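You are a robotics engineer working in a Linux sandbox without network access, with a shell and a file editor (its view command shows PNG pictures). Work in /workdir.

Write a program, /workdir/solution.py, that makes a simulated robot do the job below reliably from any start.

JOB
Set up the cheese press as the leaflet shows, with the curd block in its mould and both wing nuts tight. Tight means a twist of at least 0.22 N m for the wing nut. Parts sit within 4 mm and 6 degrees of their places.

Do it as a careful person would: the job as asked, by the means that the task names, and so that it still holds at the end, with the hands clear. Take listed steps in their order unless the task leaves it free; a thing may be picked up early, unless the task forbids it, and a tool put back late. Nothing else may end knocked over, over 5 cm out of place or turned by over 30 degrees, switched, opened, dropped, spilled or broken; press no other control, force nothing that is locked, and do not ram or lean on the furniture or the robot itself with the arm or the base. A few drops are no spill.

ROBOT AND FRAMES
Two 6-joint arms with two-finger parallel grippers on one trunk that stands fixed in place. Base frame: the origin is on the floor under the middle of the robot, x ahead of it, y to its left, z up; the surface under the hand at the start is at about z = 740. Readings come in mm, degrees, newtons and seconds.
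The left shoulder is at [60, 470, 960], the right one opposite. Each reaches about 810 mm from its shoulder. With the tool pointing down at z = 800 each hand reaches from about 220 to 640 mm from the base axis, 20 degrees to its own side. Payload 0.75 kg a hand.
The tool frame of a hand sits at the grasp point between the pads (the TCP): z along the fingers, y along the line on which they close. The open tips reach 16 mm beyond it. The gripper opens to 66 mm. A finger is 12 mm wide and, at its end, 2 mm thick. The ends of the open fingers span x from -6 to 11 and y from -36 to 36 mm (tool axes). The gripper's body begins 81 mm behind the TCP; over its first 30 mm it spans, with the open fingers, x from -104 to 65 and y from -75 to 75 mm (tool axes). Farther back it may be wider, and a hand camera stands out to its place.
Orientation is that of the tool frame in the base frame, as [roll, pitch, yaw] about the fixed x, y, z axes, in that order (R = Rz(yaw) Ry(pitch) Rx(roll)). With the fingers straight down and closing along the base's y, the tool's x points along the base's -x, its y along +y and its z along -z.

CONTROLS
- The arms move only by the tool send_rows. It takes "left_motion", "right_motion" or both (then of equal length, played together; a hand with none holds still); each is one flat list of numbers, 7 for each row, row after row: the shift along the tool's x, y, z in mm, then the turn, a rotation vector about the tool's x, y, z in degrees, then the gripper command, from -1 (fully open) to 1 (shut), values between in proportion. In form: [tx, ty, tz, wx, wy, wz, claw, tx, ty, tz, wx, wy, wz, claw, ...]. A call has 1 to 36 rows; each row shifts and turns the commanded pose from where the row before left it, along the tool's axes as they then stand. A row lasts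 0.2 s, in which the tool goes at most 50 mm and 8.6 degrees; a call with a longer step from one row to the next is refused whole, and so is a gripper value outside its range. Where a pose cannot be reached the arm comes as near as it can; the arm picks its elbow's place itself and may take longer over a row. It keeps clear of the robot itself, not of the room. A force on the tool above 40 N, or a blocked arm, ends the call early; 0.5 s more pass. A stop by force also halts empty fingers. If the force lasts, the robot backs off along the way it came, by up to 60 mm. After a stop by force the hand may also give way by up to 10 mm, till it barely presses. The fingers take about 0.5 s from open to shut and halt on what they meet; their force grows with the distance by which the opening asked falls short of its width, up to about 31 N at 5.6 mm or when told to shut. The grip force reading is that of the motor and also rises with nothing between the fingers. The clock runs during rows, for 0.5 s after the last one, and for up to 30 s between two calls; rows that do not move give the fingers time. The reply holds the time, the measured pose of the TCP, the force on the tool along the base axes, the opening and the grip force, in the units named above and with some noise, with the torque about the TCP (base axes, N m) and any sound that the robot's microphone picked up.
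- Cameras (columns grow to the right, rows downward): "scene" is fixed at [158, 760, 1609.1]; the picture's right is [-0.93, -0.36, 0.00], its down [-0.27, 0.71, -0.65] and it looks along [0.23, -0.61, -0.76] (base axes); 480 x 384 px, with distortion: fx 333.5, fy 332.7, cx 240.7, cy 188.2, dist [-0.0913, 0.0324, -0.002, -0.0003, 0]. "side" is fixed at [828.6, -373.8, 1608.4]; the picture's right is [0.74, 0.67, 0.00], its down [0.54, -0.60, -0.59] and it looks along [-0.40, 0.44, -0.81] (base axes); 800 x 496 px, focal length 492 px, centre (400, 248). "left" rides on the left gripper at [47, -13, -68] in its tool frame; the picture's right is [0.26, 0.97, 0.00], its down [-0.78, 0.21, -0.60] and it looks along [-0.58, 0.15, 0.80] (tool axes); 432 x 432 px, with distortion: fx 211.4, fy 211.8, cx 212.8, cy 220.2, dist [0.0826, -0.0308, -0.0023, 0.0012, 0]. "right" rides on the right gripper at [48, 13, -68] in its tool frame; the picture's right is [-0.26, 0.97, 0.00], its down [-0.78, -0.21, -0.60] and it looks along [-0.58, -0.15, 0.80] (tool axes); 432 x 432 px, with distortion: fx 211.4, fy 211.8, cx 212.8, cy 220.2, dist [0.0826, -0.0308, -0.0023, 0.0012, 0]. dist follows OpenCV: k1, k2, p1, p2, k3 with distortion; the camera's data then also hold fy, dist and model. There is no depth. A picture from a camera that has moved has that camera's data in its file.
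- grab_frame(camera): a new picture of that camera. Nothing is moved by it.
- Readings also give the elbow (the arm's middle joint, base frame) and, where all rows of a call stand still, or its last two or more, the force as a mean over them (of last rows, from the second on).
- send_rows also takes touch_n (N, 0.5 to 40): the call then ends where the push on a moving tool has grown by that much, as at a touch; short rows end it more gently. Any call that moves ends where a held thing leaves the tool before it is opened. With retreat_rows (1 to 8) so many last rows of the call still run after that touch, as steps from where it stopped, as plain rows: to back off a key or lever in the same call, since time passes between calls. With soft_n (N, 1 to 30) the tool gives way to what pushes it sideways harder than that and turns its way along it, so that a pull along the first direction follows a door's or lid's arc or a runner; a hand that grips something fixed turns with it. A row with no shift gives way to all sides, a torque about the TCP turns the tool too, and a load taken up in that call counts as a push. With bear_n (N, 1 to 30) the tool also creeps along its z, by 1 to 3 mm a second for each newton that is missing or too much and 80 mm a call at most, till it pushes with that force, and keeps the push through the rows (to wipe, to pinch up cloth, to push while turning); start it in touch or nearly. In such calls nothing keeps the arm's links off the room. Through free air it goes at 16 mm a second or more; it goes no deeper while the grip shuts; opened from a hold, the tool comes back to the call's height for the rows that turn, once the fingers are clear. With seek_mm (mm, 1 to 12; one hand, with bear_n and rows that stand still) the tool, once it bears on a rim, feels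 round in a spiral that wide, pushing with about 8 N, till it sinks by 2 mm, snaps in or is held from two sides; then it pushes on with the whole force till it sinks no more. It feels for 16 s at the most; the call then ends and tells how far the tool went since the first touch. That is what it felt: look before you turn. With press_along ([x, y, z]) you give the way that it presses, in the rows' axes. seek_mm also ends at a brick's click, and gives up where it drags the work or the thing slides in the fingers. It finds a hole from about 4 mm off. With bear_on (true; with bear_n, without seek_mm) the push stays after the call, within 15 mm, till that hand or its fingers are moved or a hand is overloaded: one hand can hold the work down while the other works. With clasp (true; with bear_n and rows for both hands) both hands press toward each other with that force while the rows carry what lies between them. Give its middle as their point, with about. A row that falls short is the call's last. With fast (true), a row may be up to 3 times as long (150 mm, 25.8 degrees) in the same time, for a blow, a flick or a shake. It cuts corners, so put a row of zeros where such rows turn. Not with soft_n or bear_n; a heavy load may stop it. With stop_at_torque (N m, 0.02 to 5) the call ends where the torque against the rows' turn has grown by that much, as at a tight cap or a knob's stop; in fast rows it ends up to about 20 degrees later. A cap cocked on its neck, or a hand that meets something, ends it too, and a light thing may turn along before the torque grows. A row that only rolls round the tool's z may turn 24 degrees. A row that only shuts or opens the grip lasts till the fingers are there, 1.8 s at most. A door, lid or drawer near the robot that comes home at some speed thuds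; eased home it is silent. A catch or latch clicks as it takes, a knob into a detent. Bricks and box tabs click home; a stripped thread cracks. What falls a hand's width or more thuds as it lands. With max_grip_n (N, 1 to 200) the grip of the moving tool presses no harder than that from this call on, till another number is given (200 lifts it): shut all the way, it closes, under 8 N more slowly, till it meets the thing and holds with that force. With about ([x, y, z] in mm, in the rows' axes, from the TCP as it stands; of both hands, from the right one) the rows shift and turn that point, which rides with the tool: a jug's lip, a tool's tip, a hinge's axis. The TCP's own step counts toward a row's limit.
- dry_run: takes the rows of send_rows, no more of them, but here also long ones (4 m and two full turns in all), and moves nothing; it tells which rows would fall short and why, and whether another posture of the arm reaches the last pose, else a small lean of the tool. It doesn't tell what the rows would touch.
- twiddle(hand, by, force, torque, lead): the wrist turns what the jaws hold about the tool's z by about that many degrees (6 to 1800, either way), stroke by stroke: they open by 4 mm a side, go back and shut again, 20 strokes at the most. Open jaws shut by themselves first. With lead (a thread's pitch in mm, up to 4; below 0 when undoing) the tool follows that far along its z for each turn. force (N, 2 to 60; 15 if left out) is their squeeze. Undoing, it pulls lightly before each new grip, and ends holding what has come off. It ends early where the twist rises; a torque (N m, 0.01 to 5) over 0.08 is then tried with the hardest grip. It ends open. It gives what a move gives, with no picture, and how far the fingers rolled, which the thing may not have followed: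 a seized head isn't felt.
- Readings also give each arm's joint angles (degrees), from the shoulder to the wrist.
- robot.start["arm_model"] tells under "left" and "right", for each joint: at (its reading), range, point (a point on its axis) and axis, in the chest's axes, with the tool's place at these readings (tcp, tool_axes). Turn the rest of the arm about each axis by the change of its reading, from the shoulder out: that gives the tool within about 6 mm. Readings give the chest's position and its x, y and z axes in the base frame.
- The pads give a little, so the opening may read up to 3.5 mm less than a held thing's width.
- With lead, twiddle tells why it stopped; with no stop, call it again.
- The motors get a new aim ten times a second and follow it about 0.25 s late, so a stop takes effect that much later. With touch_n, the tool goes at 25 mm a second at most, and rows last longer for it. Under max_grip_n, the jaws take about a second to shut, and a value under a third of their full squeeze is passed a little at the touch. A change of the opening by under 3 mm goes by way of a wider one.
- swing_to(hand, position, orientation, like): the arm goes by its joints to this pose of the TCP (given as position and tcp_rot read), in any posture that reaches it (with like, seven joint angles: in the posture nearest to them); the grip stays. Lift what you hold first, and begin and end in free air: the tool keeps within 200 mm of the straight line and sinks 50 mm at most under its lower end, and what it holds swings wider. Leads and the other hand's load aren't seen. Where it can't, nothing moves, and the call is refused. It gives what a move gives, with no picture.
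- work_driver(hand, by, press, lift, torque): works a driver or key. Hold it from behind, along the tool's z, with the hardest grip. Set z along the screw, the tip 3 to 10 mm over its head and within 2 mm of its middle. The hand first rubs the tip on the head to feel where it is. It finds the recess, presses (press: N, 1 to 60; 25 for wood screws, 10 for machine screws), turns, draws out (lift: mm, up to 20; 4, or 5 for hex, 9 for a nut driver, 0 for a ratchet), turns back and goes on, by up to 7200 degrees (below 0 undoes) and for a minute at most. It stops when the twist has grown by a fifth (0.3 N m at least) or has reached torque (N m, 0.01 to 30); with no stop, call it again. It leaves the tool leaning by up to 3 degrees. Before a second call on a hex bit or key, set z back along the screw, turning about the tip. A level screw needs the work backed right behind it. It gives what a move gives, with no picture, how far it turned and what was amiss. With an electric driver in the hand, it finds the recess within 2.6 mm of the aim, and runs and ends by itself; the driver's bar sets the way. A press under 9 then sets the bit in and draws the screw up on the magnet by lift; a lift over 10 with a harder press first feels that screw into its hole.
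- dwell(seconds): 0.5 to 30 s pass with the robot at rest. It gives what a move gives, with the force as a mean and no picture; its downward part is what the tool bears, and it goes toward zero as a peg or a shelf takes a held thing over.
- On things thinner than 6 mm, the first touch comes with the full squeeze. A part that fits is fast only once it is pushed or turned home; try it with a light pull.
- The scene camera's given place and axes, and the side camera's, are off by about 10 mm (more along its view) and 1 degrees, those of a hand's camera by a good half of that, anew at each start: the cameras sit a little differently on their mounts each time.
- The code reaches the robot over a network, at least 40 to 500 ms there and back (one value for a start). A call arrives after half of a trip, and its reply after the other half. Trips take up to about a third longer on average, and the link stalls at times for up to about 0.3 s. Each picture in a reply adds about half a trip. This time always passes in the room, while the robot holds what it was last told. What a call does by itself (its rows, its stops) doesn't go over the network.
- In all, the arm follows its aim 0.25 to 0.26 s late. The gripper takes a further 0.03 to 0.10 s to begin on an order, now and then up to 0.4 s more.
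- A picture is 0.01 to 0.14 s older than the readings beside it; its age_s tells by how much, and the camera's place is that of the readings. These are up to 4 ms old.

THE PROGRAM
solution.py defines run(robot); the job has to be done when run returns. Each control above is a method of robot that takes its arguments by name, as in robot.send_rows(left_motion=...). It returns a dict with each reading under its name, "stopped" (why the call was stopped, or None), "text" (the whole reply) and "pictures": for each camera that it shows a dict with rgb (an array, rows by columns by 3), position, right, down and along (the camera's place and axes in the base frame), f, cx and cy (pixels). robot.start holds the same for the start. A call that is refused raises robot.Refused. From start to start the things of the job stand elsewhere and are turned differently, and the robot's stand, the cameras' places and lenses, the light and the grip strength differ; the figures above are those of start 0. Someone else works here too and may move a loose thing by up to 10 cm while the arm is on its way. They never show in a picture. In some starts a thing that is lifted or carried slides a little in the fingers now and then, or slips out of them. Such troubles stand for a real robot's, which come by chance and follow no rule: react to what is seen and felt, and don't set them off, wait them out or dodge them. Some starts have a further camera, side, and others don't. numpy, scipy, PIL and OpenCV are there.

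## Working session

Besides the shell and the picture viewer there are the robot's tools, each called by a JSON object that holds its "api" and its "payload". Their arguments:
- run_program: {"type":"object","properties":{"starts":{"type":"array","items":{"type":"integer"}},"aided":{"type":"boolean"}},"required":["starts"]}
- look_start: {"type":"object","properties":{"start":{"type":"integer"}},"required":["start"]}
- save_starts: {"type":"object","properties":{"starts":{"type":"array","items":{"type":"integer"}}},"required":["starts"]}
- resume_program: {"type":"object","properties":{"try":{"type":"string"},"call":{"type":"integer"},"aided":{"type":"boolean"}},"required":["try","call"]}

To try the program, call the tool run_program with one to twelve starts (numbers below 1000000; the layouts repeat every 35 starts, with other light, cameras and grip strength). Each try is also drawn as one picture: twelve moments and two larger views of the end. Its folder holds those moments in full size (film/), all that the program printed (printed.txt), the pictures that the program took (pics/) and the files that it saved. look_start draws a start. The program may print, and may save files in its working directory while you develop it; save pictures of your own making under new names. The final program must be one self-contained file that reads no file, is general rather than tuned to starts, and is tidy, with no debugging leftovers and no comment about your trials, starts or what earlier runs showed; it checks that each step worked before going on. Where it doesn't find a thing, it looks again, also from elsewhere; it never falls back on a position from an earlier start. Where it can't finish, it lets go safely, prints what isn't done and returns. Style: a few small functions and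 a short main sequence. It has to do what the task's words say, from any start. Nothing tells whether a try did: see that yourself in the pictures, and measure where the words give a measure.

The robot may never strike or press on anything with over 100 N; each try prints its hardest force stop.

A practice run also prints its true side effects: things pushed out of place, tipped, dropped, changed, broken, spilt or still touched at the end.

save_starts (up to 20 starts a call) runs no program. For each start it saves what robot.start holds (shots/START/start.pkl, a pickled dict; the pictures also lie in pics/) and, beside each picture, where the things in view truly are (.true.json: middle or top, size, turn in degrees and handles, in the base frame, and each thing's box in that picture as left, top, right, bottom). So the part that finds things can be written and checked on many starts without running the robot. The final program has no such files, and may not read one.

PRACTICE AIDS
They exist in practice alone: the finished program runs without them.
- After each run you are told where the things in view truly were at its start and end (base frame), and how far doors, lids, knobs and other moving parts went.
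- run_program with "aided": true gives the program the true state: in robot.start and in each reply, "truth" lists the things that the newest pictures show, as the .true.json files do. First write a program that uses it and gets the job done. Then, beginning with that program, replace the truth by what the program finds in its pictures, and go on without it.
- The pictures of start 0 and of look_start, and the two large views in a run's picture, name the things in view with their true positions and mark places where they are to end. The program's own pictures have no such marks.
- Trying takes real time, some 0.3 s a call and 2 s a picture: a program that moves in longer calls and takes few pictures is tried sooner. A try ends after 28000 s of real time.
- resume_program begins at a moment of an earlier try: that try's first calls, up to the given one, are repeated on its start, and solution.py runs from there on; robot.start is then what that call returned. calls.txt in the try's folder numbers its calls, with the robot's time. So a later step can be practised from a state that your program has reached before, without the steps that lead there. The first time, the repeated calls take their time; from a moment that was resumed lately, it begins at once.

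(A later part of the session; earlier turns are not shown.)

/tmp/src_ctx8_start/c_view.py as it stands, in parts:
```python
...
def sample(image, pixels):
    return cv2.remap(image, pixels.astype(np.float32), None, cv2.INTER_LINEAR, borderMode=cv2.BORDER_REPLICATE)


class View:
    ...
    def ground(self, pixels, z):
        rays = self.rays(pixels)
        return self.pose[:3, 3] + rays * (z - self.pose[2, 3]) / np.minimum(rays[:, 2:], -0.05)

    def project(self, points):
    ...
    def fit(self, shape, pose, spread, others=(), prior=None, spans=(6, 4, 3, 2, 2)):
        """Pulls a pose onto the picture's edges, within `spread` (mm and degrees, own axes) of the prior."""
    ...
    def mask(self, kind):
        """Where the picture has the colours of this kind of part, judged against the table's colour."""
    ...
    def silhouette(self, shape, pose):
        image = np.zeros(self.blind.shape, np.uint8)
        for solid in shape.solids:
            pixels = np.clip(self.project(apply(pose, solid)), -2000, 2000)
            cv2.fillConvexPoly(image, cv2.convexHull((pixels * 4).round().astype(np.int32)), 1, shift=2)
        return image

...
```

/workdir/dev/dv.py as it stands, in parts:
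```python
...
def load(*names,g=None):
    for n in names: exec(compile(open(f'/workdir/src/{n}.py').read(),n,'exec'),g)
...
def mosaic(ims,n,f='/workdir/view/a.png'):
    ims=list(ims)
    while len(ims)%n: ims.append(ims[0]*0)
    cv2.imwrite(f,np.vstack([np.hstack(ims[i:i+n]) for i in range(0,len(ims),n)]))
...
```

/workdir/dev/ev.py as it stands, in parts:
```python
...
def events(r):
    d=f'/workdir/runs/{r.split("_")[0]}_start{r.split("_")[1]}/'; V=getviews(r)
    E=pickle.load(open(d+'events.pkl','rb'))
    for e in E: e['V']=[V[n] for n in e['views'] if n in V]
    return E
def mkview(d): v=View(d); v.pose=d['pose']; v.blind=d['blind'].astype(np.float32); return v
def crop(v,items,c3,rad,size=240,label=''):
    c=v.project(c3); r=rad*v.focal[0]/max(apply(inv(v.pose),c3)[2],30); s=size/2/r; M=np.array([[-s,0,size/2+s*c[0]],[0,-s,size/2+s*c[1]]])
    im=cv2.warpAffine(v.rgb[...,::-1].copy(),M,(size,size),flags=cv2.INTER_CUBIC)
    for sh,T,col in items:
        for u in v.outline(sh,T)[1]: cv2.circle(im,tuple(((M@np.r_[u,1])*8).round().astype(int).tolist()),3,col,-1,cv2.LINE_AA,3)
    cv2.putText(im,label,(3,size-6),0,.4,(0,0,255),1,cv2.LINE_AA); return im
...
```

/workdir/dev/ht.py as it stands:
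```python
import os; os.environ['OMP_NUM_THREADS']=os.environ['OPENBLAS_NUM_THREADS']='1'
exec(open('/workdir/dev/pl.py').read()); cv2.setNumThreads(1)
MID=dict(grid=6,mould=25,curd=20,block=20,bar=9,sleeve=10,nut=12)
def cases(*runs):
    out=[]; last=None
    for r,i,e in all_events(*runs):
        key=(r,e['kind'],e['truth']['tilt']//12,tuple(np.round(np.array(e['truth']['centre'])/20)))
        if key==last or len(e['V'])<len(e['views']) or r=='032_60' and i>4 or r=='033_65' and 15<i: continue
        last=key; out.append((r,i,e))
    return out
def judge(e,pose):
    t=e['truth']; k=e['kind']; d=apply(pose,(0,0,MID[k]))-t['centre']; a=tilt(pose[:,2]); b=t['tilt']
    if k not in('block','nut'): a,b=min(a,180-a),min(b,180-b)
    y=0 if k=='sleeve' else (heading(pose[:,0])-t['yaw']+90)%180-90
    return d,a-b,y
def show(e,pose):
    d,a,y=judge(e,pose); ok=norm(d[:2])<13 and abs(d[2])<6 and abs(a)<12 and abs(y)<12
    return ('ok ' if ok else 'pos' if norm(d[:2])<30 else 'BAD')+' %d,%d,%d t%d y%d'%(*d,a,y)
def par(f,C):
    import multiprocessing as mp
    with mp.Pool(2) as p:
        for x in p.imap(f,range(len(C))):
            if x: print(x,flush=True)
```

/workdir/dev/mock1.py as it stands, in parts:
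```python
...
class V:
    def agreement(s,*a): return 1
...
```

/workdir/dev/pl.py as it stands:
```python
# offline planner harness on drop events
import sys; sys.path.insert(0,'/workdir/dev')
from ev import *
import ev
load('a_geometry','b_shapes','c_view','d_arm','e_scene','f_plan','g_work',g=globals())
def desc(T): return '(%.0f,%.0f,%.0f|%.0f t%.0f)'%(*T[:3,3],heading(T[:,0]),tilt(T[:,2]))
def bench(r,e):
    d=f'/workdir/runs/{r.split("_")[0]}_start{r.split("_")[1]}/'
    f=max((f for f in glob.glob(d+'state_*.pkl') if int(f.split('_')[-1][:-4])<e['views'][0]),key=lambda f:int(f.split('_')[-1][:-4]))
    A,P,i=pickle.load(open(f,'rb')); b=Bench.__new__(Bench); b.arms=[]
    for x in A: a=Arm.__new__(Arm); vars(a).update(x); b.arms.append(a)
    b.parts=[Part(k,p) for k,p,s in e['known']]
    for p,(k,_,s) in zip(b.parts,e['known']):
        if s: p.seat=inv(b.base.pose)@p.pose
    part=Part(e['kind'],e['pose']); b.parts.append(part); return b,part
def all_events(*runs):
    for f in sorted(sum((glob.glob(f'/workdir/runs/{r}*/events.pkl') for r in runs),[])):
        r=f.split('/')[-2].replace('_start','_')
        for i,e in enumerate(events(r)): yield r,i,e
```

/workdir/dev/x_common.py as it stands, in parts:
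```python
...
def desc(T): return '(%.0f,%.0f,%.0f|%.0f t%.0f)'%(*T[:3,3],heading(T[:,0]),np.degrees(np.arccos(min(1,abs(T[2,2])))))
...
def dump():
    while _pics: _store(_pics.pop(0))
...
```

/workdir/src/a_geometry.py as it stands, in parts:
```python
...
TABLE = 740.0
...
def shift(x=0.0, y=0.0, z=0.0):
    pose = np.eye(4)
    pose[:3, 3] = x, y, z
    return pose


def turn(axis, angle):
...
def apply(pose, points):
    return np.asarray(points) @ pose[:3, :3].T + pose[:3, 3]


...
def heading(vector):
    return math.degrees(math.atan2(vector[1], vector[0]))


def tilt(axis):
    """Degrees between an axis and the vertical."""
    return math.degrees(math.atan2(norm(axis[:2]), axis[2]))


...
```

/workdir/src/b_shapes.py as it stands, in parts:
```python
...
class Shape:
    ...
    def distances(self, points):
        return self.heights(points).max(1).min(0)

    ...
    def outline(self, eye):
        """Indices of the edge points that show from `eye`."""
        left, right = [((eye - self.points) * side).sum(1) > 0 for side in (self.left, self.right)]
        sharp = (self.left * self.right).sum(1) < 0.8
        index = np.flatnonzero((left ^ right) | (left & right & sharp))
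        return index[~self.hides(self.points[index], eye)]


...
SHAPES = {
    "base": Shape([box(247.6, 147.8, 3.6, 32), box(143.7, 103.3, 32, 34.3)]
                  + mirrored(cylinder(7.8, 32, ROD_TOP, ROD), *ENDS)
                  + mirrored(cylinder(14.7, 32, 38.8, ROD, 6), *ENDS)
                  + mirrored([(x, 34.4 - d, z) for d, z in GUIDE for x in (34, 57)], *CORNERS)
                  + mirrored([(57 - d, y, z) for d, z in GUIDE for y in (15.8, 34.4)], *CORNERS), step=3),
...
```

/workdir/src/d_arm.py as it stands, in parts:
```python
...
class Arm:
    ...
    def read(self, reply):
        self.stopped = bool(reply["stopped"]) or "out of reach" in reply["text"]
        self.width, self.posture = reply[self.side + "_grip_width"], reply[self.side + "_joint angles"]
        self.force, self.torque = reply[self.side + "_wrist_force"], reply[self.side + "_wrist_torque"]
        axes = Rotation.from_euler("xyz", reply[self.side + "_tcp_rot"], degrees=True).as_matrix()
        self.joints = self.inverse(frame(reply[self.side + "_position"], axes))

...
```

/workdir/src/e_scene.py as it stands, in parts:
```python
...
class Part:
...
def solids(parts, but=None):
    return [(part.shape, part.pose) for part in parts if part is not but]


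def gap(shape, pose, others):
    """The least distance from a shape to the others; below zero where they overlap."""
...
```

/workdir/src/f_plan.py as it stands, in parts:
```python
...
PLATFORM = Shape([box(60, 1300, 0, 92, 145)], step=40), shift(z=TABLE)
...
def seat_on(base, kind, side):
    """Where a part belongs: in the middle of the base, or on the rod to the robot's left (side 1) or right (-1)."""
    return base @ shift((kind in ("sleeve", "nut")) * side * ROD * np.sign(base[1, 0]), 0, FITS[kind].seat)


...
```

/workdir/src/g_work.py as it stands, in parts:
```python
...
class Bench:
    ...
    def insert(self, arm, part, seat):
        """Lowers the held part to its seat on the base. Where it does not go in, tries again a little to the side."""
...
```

```bash
cd /workdir; cat dev/ev.py; cat > dev/hunt1.py <<'EOF'

# ---------------------------------------------------------------- finding a part that may lie anyhow

def clues(view, kind, others):
    """Per pixel: the doubled direction of edges that no known part accounts for, and whether the colour is the part's."""
    dx, dy = [cv2.Sobel(view.features, cv2.CV_32F, *order, scale=1 / 8) for order in ((1, 0), (0, 1))]
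    colour = view.mask(kind)
    fresh = cv2.dilate(colour, np.ones((5, 5))) & (cv2.dilate(view.blind, np.ones((5, 5))) == 0)
    for shape, pose in others:
        for pixel in view.outline(shape, pose, others)[1].round().astype(int):
            cv2.circle(fresh, pixel.tolist(), 3, 0, -1)
    weight = fresh / ((dx ** 2 + dy ** 2).sum(2) + 0.05 ** 2)
    return np.dstack([(dx ** 2 - dy ** 2).sum(2) * weight, 2 * (dx * dy).sum(2) * weight, (colour - 0.5) * (1 - view.blind) / 4]).astype(np.float32)


def rate(shape, poses, maps):
    """How well the shape's outline follows the clues of all views, for each of many poses."""
    index = np.linspace(0, len(shape.points) - 1, 70).astype(int)
    points, tangents, left, right = [values[index] @ poses[:, :3, :3].transpose(0, 2, 1)
                                     for values in (shape.points, shape.tangents, shape.left, shape.right)]
    points, total = points + poses[:, None, :3, 3], 0
    for view, clue in maps.items():
        facing = sum(((view.pose[:3, 3] - points) * side).sum(2) > 0 for side in (left, right))
        pixels = view.project(points)
        u, v = (view.project(points + tangents) - pixels).transpose(2, 0, 1)
        cos, sin, _ = sample(clue, pixels).transpose(2, 0, 1)
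        edge = ((v * v - u * u) * cos - 2 * u * v * sin) / (u * u + v * v + 1e-9)
        colour = sample(clue, view.project(points - 1.5 * (left + right)))[..., 2]
        weights = np.array((0, 1, 0.4))[facing] * np.hypot(u, v)
        total += (weights * (edge + colour)).sum(1) / (weights.sum(1) + 1e-9)
    return total


def draw_lots(weights, count):
    return np.random.choice(weights.size, count, p=weights.ravel() / weights.sum(dtype=float))


def turned(poses, middle, vectors):
    """The poses, turned about the shape's middle by rotation vectors in the base's axes."""
    poses, centres = poses.copy(), poses[:, :3] @ (*middle, 1)
    poses[:, :3, :3] = Rotation.from_rotvec(vectors, degrees=True).as_matrix() @ poses[:, :3, :3]
    poses[:, :3, 3] = centres - poses[:, :3, :3] @ middle
    return poses


def bottoms(shape, poses):
    """How far above the table the shape ends."""
    return (poses[..., 2, :3] @ shape.corners.T).min(-1) + poses[..., 2, 3] - TABLE


def faces(shape):
    hull = ConvexHull(shape.corners)
    areas = norm(np.cross(*np.diff(hull.points[hull.simplices], axis=1).transpose(1, 0, 2)), axis=1)
    return hull.equations[:, :3], areas


def middle_of(shape):
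    return np.array((0, 0, shape.corners[:, 2].max() / 2))


def rested(shape, pose):
    """The pose tipped onto its lowest face, and set on the table if that is near."""
    normals = faces(shape)[0] @ pose[:3, :3].T
    down = normals[normals[:, 2].argmin()]
    pose = turned(pose[None], middle_of(shape), np.cross(down, (0, 0, -1)) * tilt(-down) / (norm(down[:2]) + 1e-9))[0]
    return shift(z=-bottoms(shape, pose) * (bottoms(shape, pose) < 10)) @ pose


def candidates(views, kind, others):
    """Strews poses over the clues and lets the best ones climb. Half lie flat on the table, half lean or lie on something."""
    shape, middle = SHAPES[kind], middle_of(SHAPES[kind])
    maps = {view: clues(view, kind, others) for view in views}
    heat = {view: cv2.GaussianBlur(norm(clue[..., :2], axis=2), (0, 0), 2 + shape.radius / 8) * (clue[..., 2] > 0) + 1e-9 for view, clue in maps.items()}
    normals, areas = faces(shape)
    attitudes = np.array([turn("y", -tilt(-down)) @ turn("z", -heading(-down)) @ shift(*-middle) for down in normals])
    best = []
    for free in (0, 1):
        poses = turned(attitudes[draw_lots(areas, 8000 * len(views))], middle, np.random.random((8000 * len(views), 1)) * (0, 0, 360))
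        z = -bottoms(shape, poses) + free * np.random.choice((30, 70, 170), len(poses)) * np.random.random(len(poses))
        spots = np.vstack([view.ground(np.c_[np.unravel_index(draw_lots(heat[view], 8000), heat[view].shape)[::-1]], heights)
                           for view, heights in zip(views, z.reshape(len(views), -1, 1))])
        poses[:, :3, 3] += np.c_[spots[:, :2], z]
        votes = sum(np.sqrt(sample(heat[view], view.project(spots[None]))[0]) for view in views) ** 3
        room = np.min([other.distances(apply(inv(place), spots)) for other, place in others], axis=0)
        votes *= 1e-9 + (spots[:, 0] > 150) * (spots[:, 0] < 860) * (abs(spots[:, 1]) < 650) * (room < shape.radius / 2 + 10 if free else room > 3)
        poses = poses[np.unique(draw_lots(votes, 12000))]
        for count, rounds, grain in ((300, 0, 1), (150, 10, 1), (60, 15, 0.7), (25, 25, 0.5), (25, 25, 0.3)):
            mm = max(grain * (2.5 + shape.radius / 20), 1.5)
            blurred = {view: cv2.GaussianBlur(clue, (0, 0), 0.75 * mm) * np.float32((0.75 * mm, 0.75 * mm, 1)) for view, clue in maps.items()}
            scores = rate(shape, poses, blurred)
            for _ in range(rounds):
                steps = np.random.normal(size=(len(poses), 6)) * mm * (1, 1, free, free, free, 1)
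                trials = turned(poses, middle, steps[:, 3:] * 40 / shape.corners[:, 1:].max())
                trials[:, :3, 3] += 0.6 * steps[:, :3]
                trials[:, 2, 3] -= np.minimum(bottoms(shape, trials), 0)
                rated = rate(shape, trials, blurred)
                poses[rated > scores], scores = trials[rated > scores], np.maximum(rated, scores)
            poses = poses[np.argsort(-scores)[:count]]
        best += distinct(shape, poses)[:4]
    return best


def distinct(shape, poses):
    kept = []
    for pose in poses:
        if all(shape.distances(apply(inv(other) @ pose, shape.corners)).max() > 4 for other in kept):
            kept.append(pose)
    return kept


def examine(views, kind, pose, others, lying):
    """Fits a candidate to all views in turn, and scores it."""
    shape = SHAPES[kind]
    for spans, view in product(((4, 3), (3, 2), (2,)), views):
        pose = view.fit(shape, rested(shape, pose) if lying else pose, (2, 2, 2, 3, 3, 3), others, spans=spans).pose
    pose = rested(shape, pose) if lying else pose
    seen = [view.fit(shape, pose, (0.7, 0.7, 0.7, 0.7, 0.7, 0.7), others, spans=(3, 2)) for view in views]
    return pose, np.array([(s.quality, view.agreement(kind, s.pose, others), s.share) for view, s in zip(views, seen)]), gap(shape, pose, others), bottoms(shape, pose)
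EOF
cat > dev/h4.py <<'EOF'
# collect finalists with their measures -> /tmp/fin.pkl
exec(open('/workdir/dev/ht.py').read()); exec(open('/workdir/dev/hunt1.py').read())
C=cases('032','033')
def f(j):
    r,i,e=C[j]; V=[mkview(d) for d in e['V']]; known=[Part(k,p) for k,p,s in e['known']]; t=time.time(); k=e['kind']; others=solids(known)+[PLATFORM]
    W=V[:3] if norm(e['start'][:2,3]-e['truth']['centre'][:2])<130 else V[3:e['wide']][-3:]
    base=[p for p in known if p.kind=='base'][0].pose; out=[]
    for views in (W,V[-3:]):
        P=candidates(views,k,others); t1=time.time()-t
        P+=[seat_on(base,k,s) for s in ((1,-1) if k in('sleeve','nut') else (1,))]+[e['pose']]
        out.append([(n-len(P),l,*examine(views,k,p,others,l)) for n,p in enumerate(P) for l in (0,1)])
    e={a:b for a,b in e.items() if a!='V'}
    return r,i,e,out,time.time()-t
import multiprocessing as mp
with mp.Pool(2) as p: R=p.map(f,range(len(C)),1)
pickle.dump(R,open('/tmp/fin.pkl','wb')); print(np.mean([r[-1] for r in R]))
EOF
time python3 dev/h4.py
```

```text
# ev.py 032_56:2,3 ... [-w all views] [-n no overlay]: zoomed views of drop events -> view/a.png
import sys; sys.path.insert(0,'dev')
from dv import *
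def events(r):
    d=f'/workdir/runs/{r.split("_")[0]}_start{r.split("_")[1]}/'; V=getviews(r)
    E=pickle.load(open(d+'events.pkl','rb'))
    for e in E: e['V']=[V[n] for n in e['views'] if n in V]
    return E
def mkview(d): v=View(d); v.pose=d['pose']; v.blind=d['blind'].astype(np.float32); return v
def crop(v,items,c3,rad,size=240,label=''):
    c=v.project(c3); r=rad*v.focal[0]/max(apply(inv(v.pose),c3)[2],30); s=size/2/r; M=np.array([[-s,0,size/2+s*c[0]],[0,-s,size/2+s*c[1]]])
    im=cv2.warpAffine(v.rgb[...,::-1].copy(),M,(size,size),flags=cv2.INTER_CUBIC)
    for sh,T,col in items:
        for u in v.outline(sh,T)[1]: cv2.circle(im,tuple(((M@np.r_[u,1])*8).round().astype(int).tolist()),3,col,-1,cv2.LINE_AA,3)
    cv2.putText(im,label,(3,size-6),0,.4,(0,0,255),1,cv2.LINE_AA); return im
if __name__=='__main__':
    ims=[]; opt=[a for a in sys.argv[1:] if a[0]=='-']
    for a in sys.argv[1:]:
        if a[0]=='-': continue
        r,n=a.split(':'); E=events(r)
        for k in n.split(','):
            e=E[int(k)]; V=e['V']; V=[V[0]]+V[-4:]
            ims+=[crop(mkview(d),[] if '-n' in opt else [(SHAPES[e['kind']],e['pose'],(0,255,0))],np.array(e['truth']['centre'],float),SHAPES[e['kind']].radius*1.1+25,label=f'{r}:{k}') for d in V]
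    mosaic(ims,5)
8.015945191383361
real	3m23.683s
user	6m23.513s
sys	0m14.036s
```

```bash
cd /workdir; cat > dev/h5.py <<'EOF'
exec(open('/workdir/dev/ht.py').read())
R=pickle.load(open('/tmp/fin.pkl','rb'))
def score(k,n,l,pose,m,g,b):
    q,a,s=m.T
    x=(q*np.maximum(a,0)**.5*s).sum()/(s.sum()+.6)
    x-=max(-g-3,0)*.03+max(-b-3,0)*.03
    if not(l and abs(b)<.1): x-=max(g-3,0)*.03
    return x-.06*(not l)
n=[0,0]
for r,i,e,out,t in R:
    line=f"{r}:{i} {e['kind']} t{e['truth']['tilt']} z{e['truth']['centre'][2]-740:.0f}"; bad=0
    for w,o in enumerate(out):
        S=[(score(e['kind'],*c),c) for c in o]; s,c=max([x for x in S if x[1][0]<-1],key=lambda x:x[0]); st=max(x[0] for x in S if x[1][0]==-1)
        gh=max([x[0] for x in S if show(e,x[1][2]).startswith('BAD')]+[-1])
        line+=f" | {show(e,c[2])} {'L' if c[1] else 'F'} s{s:.2f} T{st:.2f} g{gh:.2f}"; n[w]+=show(e,c[2]).startswith('ok')
    print(line)
print(n,len(R))
EOF
python3 dev/h5.py
```

```text
032_56:0 grid t0 z41 | ok  -1,-1,0 t0 y0 L s0.53 T0.53 g-1.00 | ok  0,0,0 t0 y0 L s0.62 T0.62 g-1.00
032_56:1 mould t0 z25 | ok  -2,-2,0 t0 y0 L s0.56 T0.56 g0.37 | ok  -1,-1,0 t0 y0 L s0.58 T0.58 g0.33
032_56:2 curd t42 z102 | BAD 366,225,-81 t-41 y-46 L s0.26 T0.31 g0.26 | BAD 347,31,-81 t-41 y-44 L s0.25 T0.35 g0.25
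032_56:3 curd t35 z103 | pos 0,-2,-32 t-34 y0 L s0.20 T0.25 g-0.18 | pos -6,0,-31 t-34 y0 L s0.11 T0.34 g0.04
032_56:5 curd t36 z102 | BAD 365,226,-81 t-35 y-46 L s0.28 T0.31 g0.28 | pos -8,-10,-30 t53 y0 L s0.21 T0.28 g0.00
032_57:0 grid t0 z6 | ok  1,-1,0 t0 y0 L s0.65 T0.64 g0.16 | ok  1,0,0 t0 y0 L s0.72 T0.71 g0.00
032_57:1 mould t90 z29 | ok  1,0,0 t0 y0 L s0.66 T0.66 g0.16 | ok  1,0,0 t0 y0 L s0.72 T0.72 g0.04
032_57:2 mould t90 z29 | ok  0,0,0 t0 y0 L s0.63 T0.63 g0.42 | ok  1,-1,0 t0 y0 L s0.69 T0.68 g0.19
032_57:3 mould t90 z29 | ok  0,0,0 t0 y0 L s0.63 T0.63 g0.30 | ok  1,-1,0 t0 y0 L s0.63 T0.63 g0.23
032_57:5 mould t90 z29 | ok  0,0,0 t0 y0 L s0.63 T0.63 g0.34 | ok  1,0,0 t0 y0 L s0.62 T0.62 g0.31
032_57:6 mould t0 z25 | ok  0,0,0 t0 y0 L s0.49 T0.49 g0.31 | ok  1,-1,0 t0 y0 L s0.51 T0.51 g0.32
032_57:7 curd t20 z27 | ok  0,-1,-2 t0 y0 F s0.59 T0.57 g0.00 | ok  0,0,-2 t0 y0 F s0.45 T0.45 g0.00
032_57:8 curd t5 z54 | ok  0,0,-1 t-4 y0 L s0.58 T0.57 g0.42 | ok  1,0,-2 t-4 y0 L s0.41 T0.41 g0.27
032_57:9 block t21 z35 | ok  1,0,0 t0 y0 F s0.48 T0.48 g0.10 | ok  1,0,0 t0 y0 F s0.32 T0.32 g0.00
032_57:10 bar t180 z9 | ok  1,0,0 t0 y0 L s0.70 T0.69 g-0.08 | ok  1,0,0 t0 y0 L s0.70 T0.69 g-0.14
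032_57:11 bar t180 z9 | ok  0,-1,0 t0 y0 L s0.68 T0.68 g-0.13 | ok  0,0,0 t0 y0 L s0.71 T0.70 g0.48
032_58:0 grid t0 z6 | ok  -3,0,0 t0 y0 L s0.73 T0.72 g0.00 | ok  -3,-1,0 t0 y0 L s0.76 T0.76 g0.00
032_58:1 grid t12 z52 | ok  -2,1,-1 t-1 y-1 F s0.59 T0.59 g-1.00 | ok  -3,0,0 t0 y0 F s0.70 T0.70 g-1.00
032_59:0 grid t22 z52 | pos -2,5,0 t-21 y1 L s0.40 T0.55 g-1.00 | ok  -3,6,-1 t1 y1 F s0.37 T0.36 g-1.00
032_60:0 grid t0 z41 | ok  -1,-3,0 t0 y0 L s0.65 T0.66 g-1.00 | ok  -2,-3,0 t0 y0 L s0.62 T0.62 g-0.02
032_60:1 mould t90 z29 | ok  -1,-3,0 t0 y0 L s0.67 T0.67 g0.36 | ok  0,-4,0 t0 y0 L s0.62 T0.62 g0.30
032_60:2 mould t0 z25 | ok  1,-2,0 t0 y0 L s0.56 T0.56 g0.32 | ok  0,-4,0 t0 y0 L s0.60 T0.60 g0.36
032_60:3 mould t0 z25 | ok  0,-3,0 t0 y0 L s0.53 T0.54 g0.25 | ok  -1,-4,0 t0 y0 L s0.58 T0.58 g0.07
033_62:0 mould t0 z25 | ok  1,4,0 t0 y0 L s0.47 T0.47 g0.26 | ok  2,4,0 t0 y0 L s0.47 T0.47 g0.26
033_62:1 mould t0 z72 | ok  5,3,0 t0 y0 L s0.39 T0.38 g-0.08 | ok  4,5,1 t0 y1 L s0.46 T0.46 g-1.00
033_62:2 curd t47 z102 | BAD 450,29,-78 t42 y-37 L s0.25 T0.40 g0.25 | pos -5,-4,-33 t42 y0 L s0.16 T0.38 g-0.29
033_62:3 curd t90 z70 | pos 0,1,3 t-89 y1 L s0.53 T0.57 g-0.15 | ok  3,4,-2 t0 y1 L s0.39 T0.44 g-0.28
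033_62:4 block t0 z117 | ok  6,3,0 t0 y0 L s0.31 T0.31 g0.14 | ok  4,5,2 t0 y0 L s0.35 T0.33 g0.10
033_62:6 bar t0 z9 | ok  7,8,0 t0 y0 L s0.78 T0.78 g0.56 | ok  6,9,0 t0 y0 L s0.62 T0.11 g-0.02
033_62:7 bar t0 z9 | ok  6,7,0 t0 y0 L s0.80 T0.80 g0.31 | ok  6,8,0 t0 y0 L s0.77 T0.76 g0.41
033_62:8 bar t0 z9 | ok  7,6,0 t0 y0 L s0.77 T0.77 g-0.14 | ok  6,7,0 t0 y0 L s0.77 T0.77 g0.58
033_62:9 bar t180 z9 | ok  6,7,0 t0 y0 L s0.61 T0.60 g0.35 | pos 18,10,0 t0 y0 L s0.62 T0.73 g0.60
033_62:10 bar t180 z106 | pos 1,17,-7 t2 y0 F s0.28 T0.46 g-0.22 | BAD 33,-33,-1 t0 y0 L s0.42 T0.59 g0.42
033_62:11 bar t180 z106 | ok  6,4,-2 t0 y0 L s0.46 T0.45 g-0.34 | pos 0,4,33 t0 y0 L s-0.08 T0.49 g-0.23
033_62:13 sleeve t0 z43 | BAD 206,227,-32 t89 y0 L s0.49 T0.39 g0.49 | ok  4,5,2 t0 y0 F s0.59 T0.66 g-0.05
033_62:14 sleeve t0 z125 | BAD 250,224,-114 t0 y0 L s0.51 T0.29 g0.51 | ok  4,4,1 t0 y0 L s0.38 T0.30 g0.00
033_62:15 nut t0 z184 | BAD 199,42,-175 t89 y-71 L s0.50 T0.50 g0.50 | BAD 195,43,-171 t0 y-82 L s0.54 T0.36 g0.54
033_62:16 nut t120 z8 | BAD 354,489,2 t-36 y-23 L s0.11 T0.09 g0.11 | pos 9,7,6 t-81 y25 L s0.14 T0.02 g0.06
033_65:0 grid t0 z6 | ok  9,-3,0 t0 y0 L s0.70 T0.23 g0.00 | ok  8,-3,0 t0 y0 L s0.65 T0.28 g0.00
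033_65:5 mould t90 z29 | ok  5,-4,0 t0 y0 L s0.62 T0.62 g0.31 | ok  6,-5,0 t0 y0 L s0.46 T0.26 g0.00
033_65:6 curd t0 z20 | ok  9,-2,0 t0 y0 L s0.57 T0.58 g0.29 | ok  8,-4,0 t0 y0 L s0.55 T0.13 g0.30
033_65:7 block t180 z53 | ok  4,-3,-2 t0 y0 L s0.53 T0.53 g0.13 | ok  4,-2,-1 t0 y0 L s0.53 T0.48 g0.00
033_65:8 block t118 z19 | ok  6,-2,0 t-2 y1 L s0.48 T0.49 g0.00 | ok  4,-2,0 t-2 y0 L s0.36 T0.36 g0.05
033_65:9 bar t0 z9 | ok  6,-3,0 t0 y0 L s0.79 T0.79 g-0.14 | ok  5,-3,0 t0 y0 L s0.42 T0.41 g0.13
033_65:10 bar t0 z9 | ok  6,-4,0 t0 y0 L s0.73 T0.73 g-0.14 | ok  4,-4,0 t0 y0 L s0.69 T0.69 g-0.14
033_65:11 bar t180 z9 | ok  6,-3,0 t0 y0 L s0.73 T0.73 g-0.10 | ok  3,-4,0 t0 y0 L s0.70 T0.70 g0.51
033_65:12 bar t180 z106 | ok  9,-1,-5 t3 y-1 F s0.44 T0.49 g-0.09 | ok  -3,10,-1 t0 y0 L s0.47 T0.60 g-0.00
033_65:13 sleeve t0 z10 | BAD 197,136,46 t0 y0 L s0.35 T0.23 g0.35 | ok  4,0,0 t0 y0 L s0.15 T-0.16 g0.06
033_65:14 sleeve t0 z10 | ok  3,-2,0 t0 y0 L s0.62 T0.60 g-0.10 | ok  3,-3,0 t0 y0 L s0.49 T0.46 g-0.07
033_65:15 sleeve t0 z125 | pos -11,19,-86 t89 y0 L s0.39 T-0.14 g0.18 | ok  5,-3,0 t0 y0 L s0.45 T0.41 g0.00
[37, 41] 50
```

```bash
cd /workdir; cat > dev/h6.py <<'EOF'
# h6.py run:i:w ... : best candidate (green) and truth-guided pose (red) in the three views
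exec(open('/workdir/dev/h5.py').read().split('n=[0,0]')[0])
ims=[]
for a in sys.argv[1:]:
    r,i,w=a.split(':'); e=events(r)[int(i)]; V=[mkview(d) for d in e['V']]; out=[x for x in R if x[0]==r and x[1]==int(i)][0][3][int(w)]
    W=V[-3:] if w=='1' else V[:3] if norm(e['start'][:2,3]-e['truth']['centre'][:2])<130 else V[3:e['wide']][-3:]
    c=max([c for c in out if c[0]<-1],key=lambda c:score(e['kind'],*c)); k=e['kind']; print(a,c[3].round(2).tolist(),c[4:],[(q,desc(p)) for q,p,s in e['known'] if q==k])
    ims+=[crop(v,[(SHAPES[k],c[2],(0,255,0))],apply(c[2],(0,0,MID[k])),SHAPES[k].radius*1.1+35,200,a) for v in (W*3)[:3]]
    ims+=[crop(v,[(SHAPES[k],e['pose'],(0,0,255))],np.array(e['truth']['centre'],float),SHAPES[k].radius*1.1+35,200,'true') for v in (W*3)[:3]]
mosaic(ims,6)
EOF
python3 dev/h6.py 033_62:13:0 033_62:15:1 033_62:16:1 032_56:2:1 033_65:13:1 033_62:11:1
```

```text
033_62:13:0 [[0.72, 0.97, 0.58], [0.61, 0.97, 0.68], [0.66, 0.93, 0.69]] (np.float64(-2.764938398618165), np.float64(0.0)) [('sleeve', '(628,89,740|1 t0)')]
033_62:15:1 [[0.87, 0.92, 0.68], [0.82, 0.94, 0.67], [0.0, 0.0, 0.0]] (np.float64(-3.698627997983544), np.float64(0.0)) [('nut', '(573,-98,740|63 t0)')]
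033_62:16:1 [[0.0, 0.0, 0.0], [0.38, 0.45, 0.81], [0.0, 0.0, 0.0]] (np.float64(-2.4531812949200287), np.float64(0.0)) [('nut', '(381,-134,912|-120 t1)')]
032_56:2:1 [[0.67, 0.76, 0.18], [0.0, 0.0, 0.0], [0.47, 0.92, 0.45]] (np.float64(-0.6927992552766682), np.float64(0.0)) []
033_65:13:1 [[0.0, 1.0, 0.0], [0.55, 0.48, 0.7], [0.0, 1.0, 0.0]] (np.float64(-4.761671039741174), np.float64(0.0)) [('sleeve', '(362,-281,741|31 t0)')]
033_62:11:1 [[0.04, 0.25, 0.48], [0.25, 0.82, 0.81], [0.04, 0.39, 0.59]] (np.float64(-8.346108564036001), np.float64(130.63019030539976)) []
```

View /workdir/view/a.png

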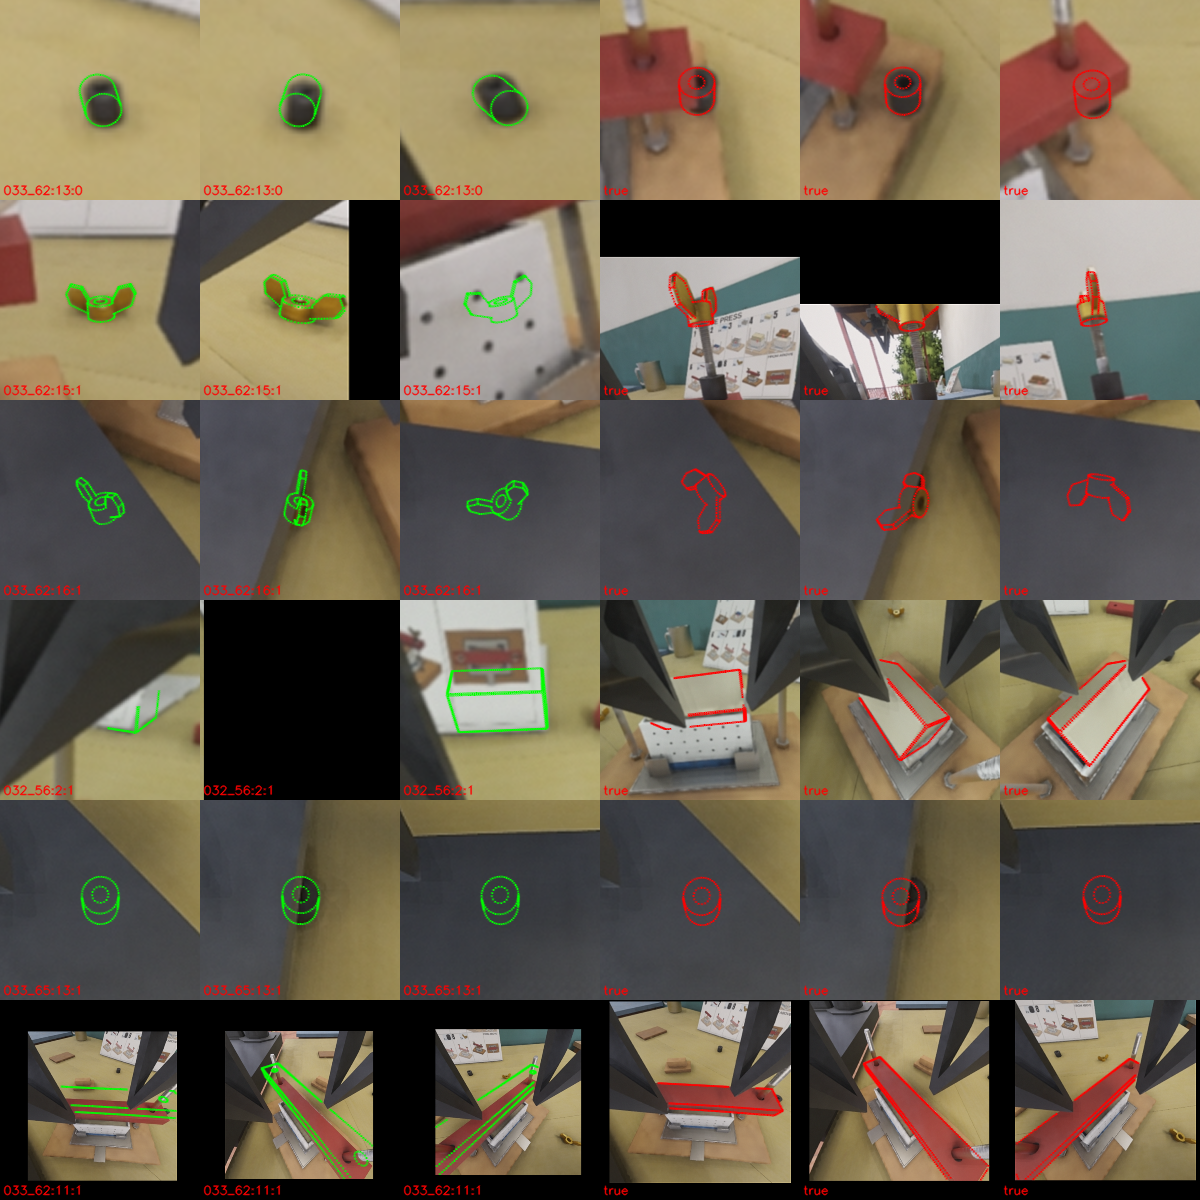

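```bash
cd /workdir; cat > dev/h7.py <<'EOF'
exec(open('/workdir/dev/ht.py').read()); exec(open('/workdir/dev/hunt1.py').read())
C=[c for c in cases('032','033') if (c[0],c[1]) in [('032_56',2),('032_56',3),('032_56',5),('033_62',2),('033_62',3),('032_59',0),('033_62',10),('033_65',15),('033_62',14)]]
ims=[]
for r,i,e in C:
    V=[mkview(d) for d in e['V']]; known=[Part(k,p) for k,p,s in e['known']]; k=e['kind']; others=solids(known)+[PLATFORM]; shape=SHAPES[k]
    line=f'{r}:{i} {k}'
    for views in (V[:3],V[-3:]):
        maps={v:clues(v,k,others) for v in views}; P=np.array([e['pose']]+candidates(views,k,others))
        for mm in (2.5+shape.radius/20,1.5):
            b={view: cv2.GaussianBlur(clue, (0, 0), 0.75 * mm) * np.float32((0.75 * mm, 0.75 * mm, 1)) for view, clue in maps.items()}
            s=rate(shape,P,b); line+=' | %.2f vs %.2f %.2f'%(s[0],s[1:5].max(),s[5:].max())
        if k=='curd' and i in(2,):
            for v in views:
                c=maps[v]; w=mkview(dict(e['V'][0],rgb=np.clip(np.dstack([norm(c[...,:2],axis=2)*255]*2+[(c[...,2]>0)*120]),0,255).astype(np.uint8),pose=v.pose))
                ims+=[crop(x,[],np.array(e['truth']['centre'],float),90,200) for x in (v,w)]
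    print(line)
mosaic(ims,6)
EOF
python3 dev/h7.py
```

```text
032_56:2 curd | 2.36 vs 1.63 2.79 | 1.33 vs 0.99 1.54 | 2.41 vs 1.30 2.53 | 1.20 vs 0.76 1.20
032_56:3 curd | 2.26 vs 1.94 2.78 | 0.97 vs 1.05 1.53 | 2.83 vs 1.15 2.94 | 1.18 vs 0.79 1.59
032_56:5 curd | 1.99 vs 1.93 2.65 | 0.90 vs 1.07 1.51 | 2.42 vs 1.49 2.60 | 1.13 vs 0.78 1.22
032_59:0 grid | 2.94 vs 3.76 3.84 | 1.54 vs 1.99 1.82 | 3.29 vs 3.44 3.37 | 1.49 vs 1.77 1.50
033_62:2 curd | 2.10 vs 1.53 2.17 | 1.31 vs 0.81 1.29 | 3.00 vs 2.49 2.98 | 1.54 vs 1.13 1.21
033_62:3 curd | 2.21 vs 2.26 3.49 | 0.92 vs 1.10 1.54 | 3.58 vs 2.83 3.90 | 1.58 vs 1.12 1.53
033_62:10 bar | 4.06 vs 3.41 4.34 | 2.06 vs 1.18 1.95 | 3.29 vs 1.92 3.56 | 1.39 vs 0.95 1.43
033_62:14 sleeve | 1.54 vs 1.50 1.81 | 1.10 vs 1.64 1.56 | 1.44 vs 0.50 1.68 | 1.05 vs 0.44 0.79
033_65:15 sleeve | 1.63 vs 1.01 1.94 | 1.29 vs 0.54 1.58 | 1.50 vs 0.87 1.34 | 1.21 vs 0.50 1.06
```

View /workdir/view/a.png

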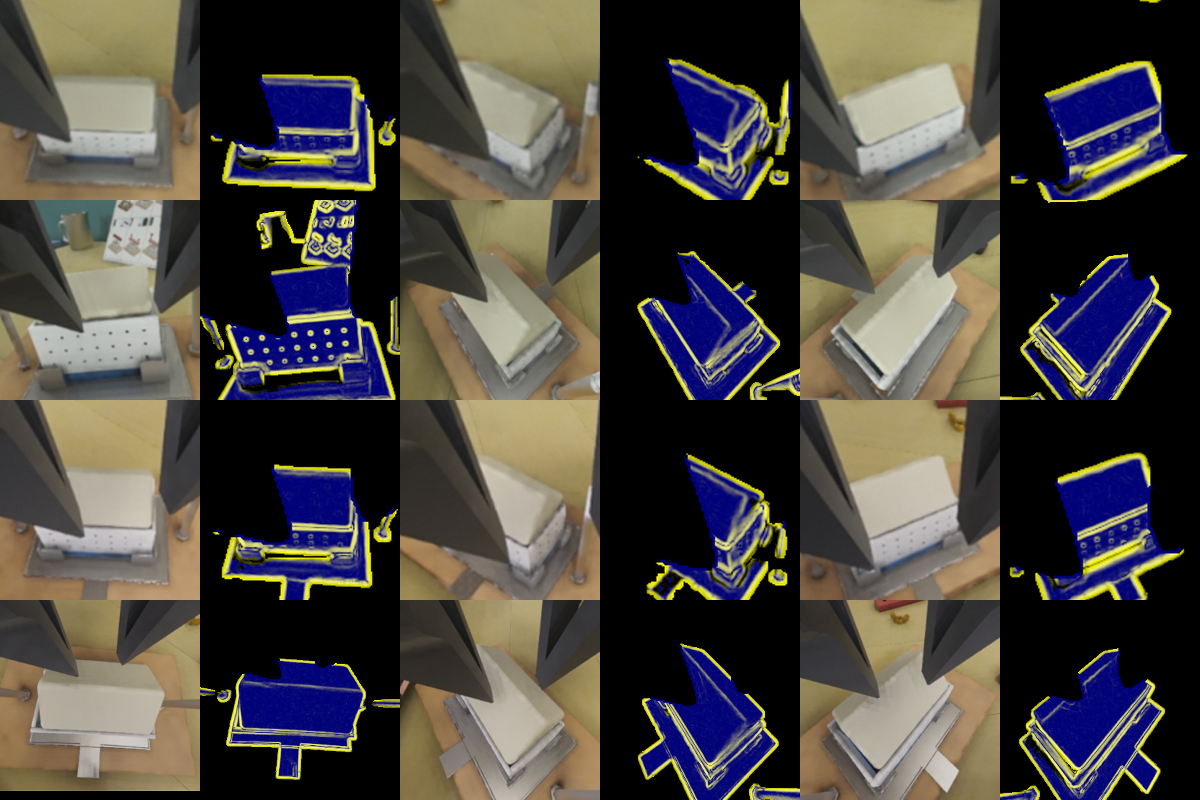

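```bash
cd /workdir; cat dev/ed.py; python3 - <<'EOF'
import sys; sys.path.insert(0,'dev')
from ed import *
f='dev/hunt1.py'
s=open(f).read()
s=s.replace("""    for shape, pose in others:
        for pixel in view.outline(shape, pose, others)[1].round().astype(int):
            cv2.circle(fresh, pixel.tolist(), 3, 0, -1)
""","""    for shape, pose in others:
        for pixel in view.outline(shape, pose, [other for other in others if other[1] is not pose])[1].round().astype(int):
            cv2.circle(fresh, pixel.tolist(), 3, 0, -1)
        if shape in (SHAPES["leaflet"], PLATFORM[0]):
            fresh[cv2.dilate(view.silhouette(shape, pose), np.ones((7, 7))) > 0] = 0
""")
s=s.replace('''def draw_lots(''','''def overlaps(shape, poses, others):
    """How deep the shape reaches into the others, for each of many poses."""
    probes = shape.probes[np.linspace(0, len(shape.probes) - 1, 30).astype(int)]
    depths = np.zeros(len(poses))
    for other, place in others:
        near = other.distances(apply(inv(place), poses[:, :3, 3])) < shape.radius
        local = inv(place) @ poses[near]
        points = probes @ local[:, :3, :3].transpose(0, 2, 1) + local[:, None, :3, 3]
        depths[near] = np.maximum(depths[near], -other.distances(points.reshape(-1, 3)).reshape(-1, 30).min(1))
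    return depths


def draw_lots(''')
s=s.replace("for count, rounds, grain in ((300, 0, 1), (150, 10, 1)","for count, rounds, grain in ((1000, 0, 1), (250, 0, 1), (120, 10, 1)")
s=s.replace("""            scores = rate(shape, poses, blurred)
""","""            score = lambda poses: rate(shape, poses, blurred) - (len(poses) <= 1000 and 0.1 * np.maximum(overlaps(shape, poses, others) - 2, 0))
            scores = score(poses)
""").replace("rated = rate(shape, trials, blurred)","rated = score(trials)")
open(f,'w').write(s)
EOF
time python3 dev/h4.py; python3 dev/h5.py | grep -v "ok.*ok"
```

```text
def sub(p,*pairs):
    p=p if '/' in p else '/workdir/src/'+p.replace('.py','')+'.py'; s=open(p).read()
    for a,b in zip(pairs[::2],pairs[1::2]):
        assert a in s,(p,a); s=s.replace(a,b)
    open(p,'w').write(s)
def func(p,name,new):
    """replace a whole function/method (by name) with new text"""
    import re
    p=p if '/' in p else '/workdir/src/'+p.replace('.py','')+'.py'; s=open(p).read()
    m=re.search(r'^( *)(?:@[^\n]*\n *)*def '+name+r'\(',s,re.M); assert m,name
    d=s.index('def '+name+'(',m.start()); ind=len(m.group(1))
    e=re.compile(r'\n+(?= {0,%d}\S)'%ind).search(s,d); end=e.start() if e else len(s.rstrip('\n'))
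    open(p,'w').write(s[:m.start()]+new.strip('\n')+s[end:])
11.470400710105896
032_56:2 curd t42 z102 | BAD 397,0,-72 t2 y43 L s0.28 T0.31 g0.28 | pos -4,-7,-33 t-41 y0 L s0.22 T0.35 g0.04
032_56:3 curd t35 z103 | BAD 382,-4,-73 t10 y43 L s0.29 T0.25 g0.29 | pos -12,-8,-11 t-34 y-1 L s0.16 T0.34 g0.08
032_56:5 curd t36 z102 | BAD 388,-1,-72 t8 y43 L s0.29 T0.31 g0.29 | pos -16,0,-30 t53 y-1 L s0.20 T0.28 g0.09
033_62:3 curd t90 z70 | pos 0,1,3 t-89 y1 L s0.53 T0.57 g-0.15 | pos 0,1,1 t-89 y0 L s0.39 T0.44 g-0.32
033_62:4 block t0 z117 | ok  6,3,0 t0 y0 L s0.31 T0.31 g0.14 | pos 8,-18,2 t0 y0 L s0.19 T0.33 g0.10
033_62:10 bar t180 z106 | pos 0,-1,10 t31 y0 F s0.50 T0.46 g0.16 | ok  0,10,-1 t0 y0 L s0.52 T0.59 g0.13
033_62:11 bar t180 z106 | pos 0,-1,10 t30 y1 F s0.49 T0.45 g0.11 | ok  4,4,-1 t0 y0 L s0.52 T0.49 g-0.07
033_62:13 sleeve t0 z43 | BAD 203,222,-32 t89 y0 L s0.53 T0.39 g0.53 | ok  4,5,1 t0 y0 L s0.66 T0.66 g0.00
033_62:14 sleeve t0 z125 | BAD -101,33,-82 t89 y0 L s0.31 T0.29 g0.31 | BAD -82,55,-77 t89 y0 L s0.18 T0.30 g0.18
033_62:15 nut t0 z184 | ok  7,4,0 t0 y0 L s0.51 T0.50 g0.50 | BAD 197,55,-175 t97 y26 L s0.28 T0.36 g0.28
033_62:16 nut t120 z8 | BAD 132,-41,57 t-29 y-21 L s0.00 T0.09 g0.00 | pos 11,4,20 t-81 y14 L s0.15 T0.02 g0.05
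033_65:15 sleeve t0 z125 | BAD -100,28,-81 t89 y0 L s0.33 T-0.14 g0.33 | BAD -100,26,-85 t89 y0 L s0.20 T0.41 g0.20
[40, 41] 50
real	4m51.708s
user	9m3.307s
sys	0m17.909s
```

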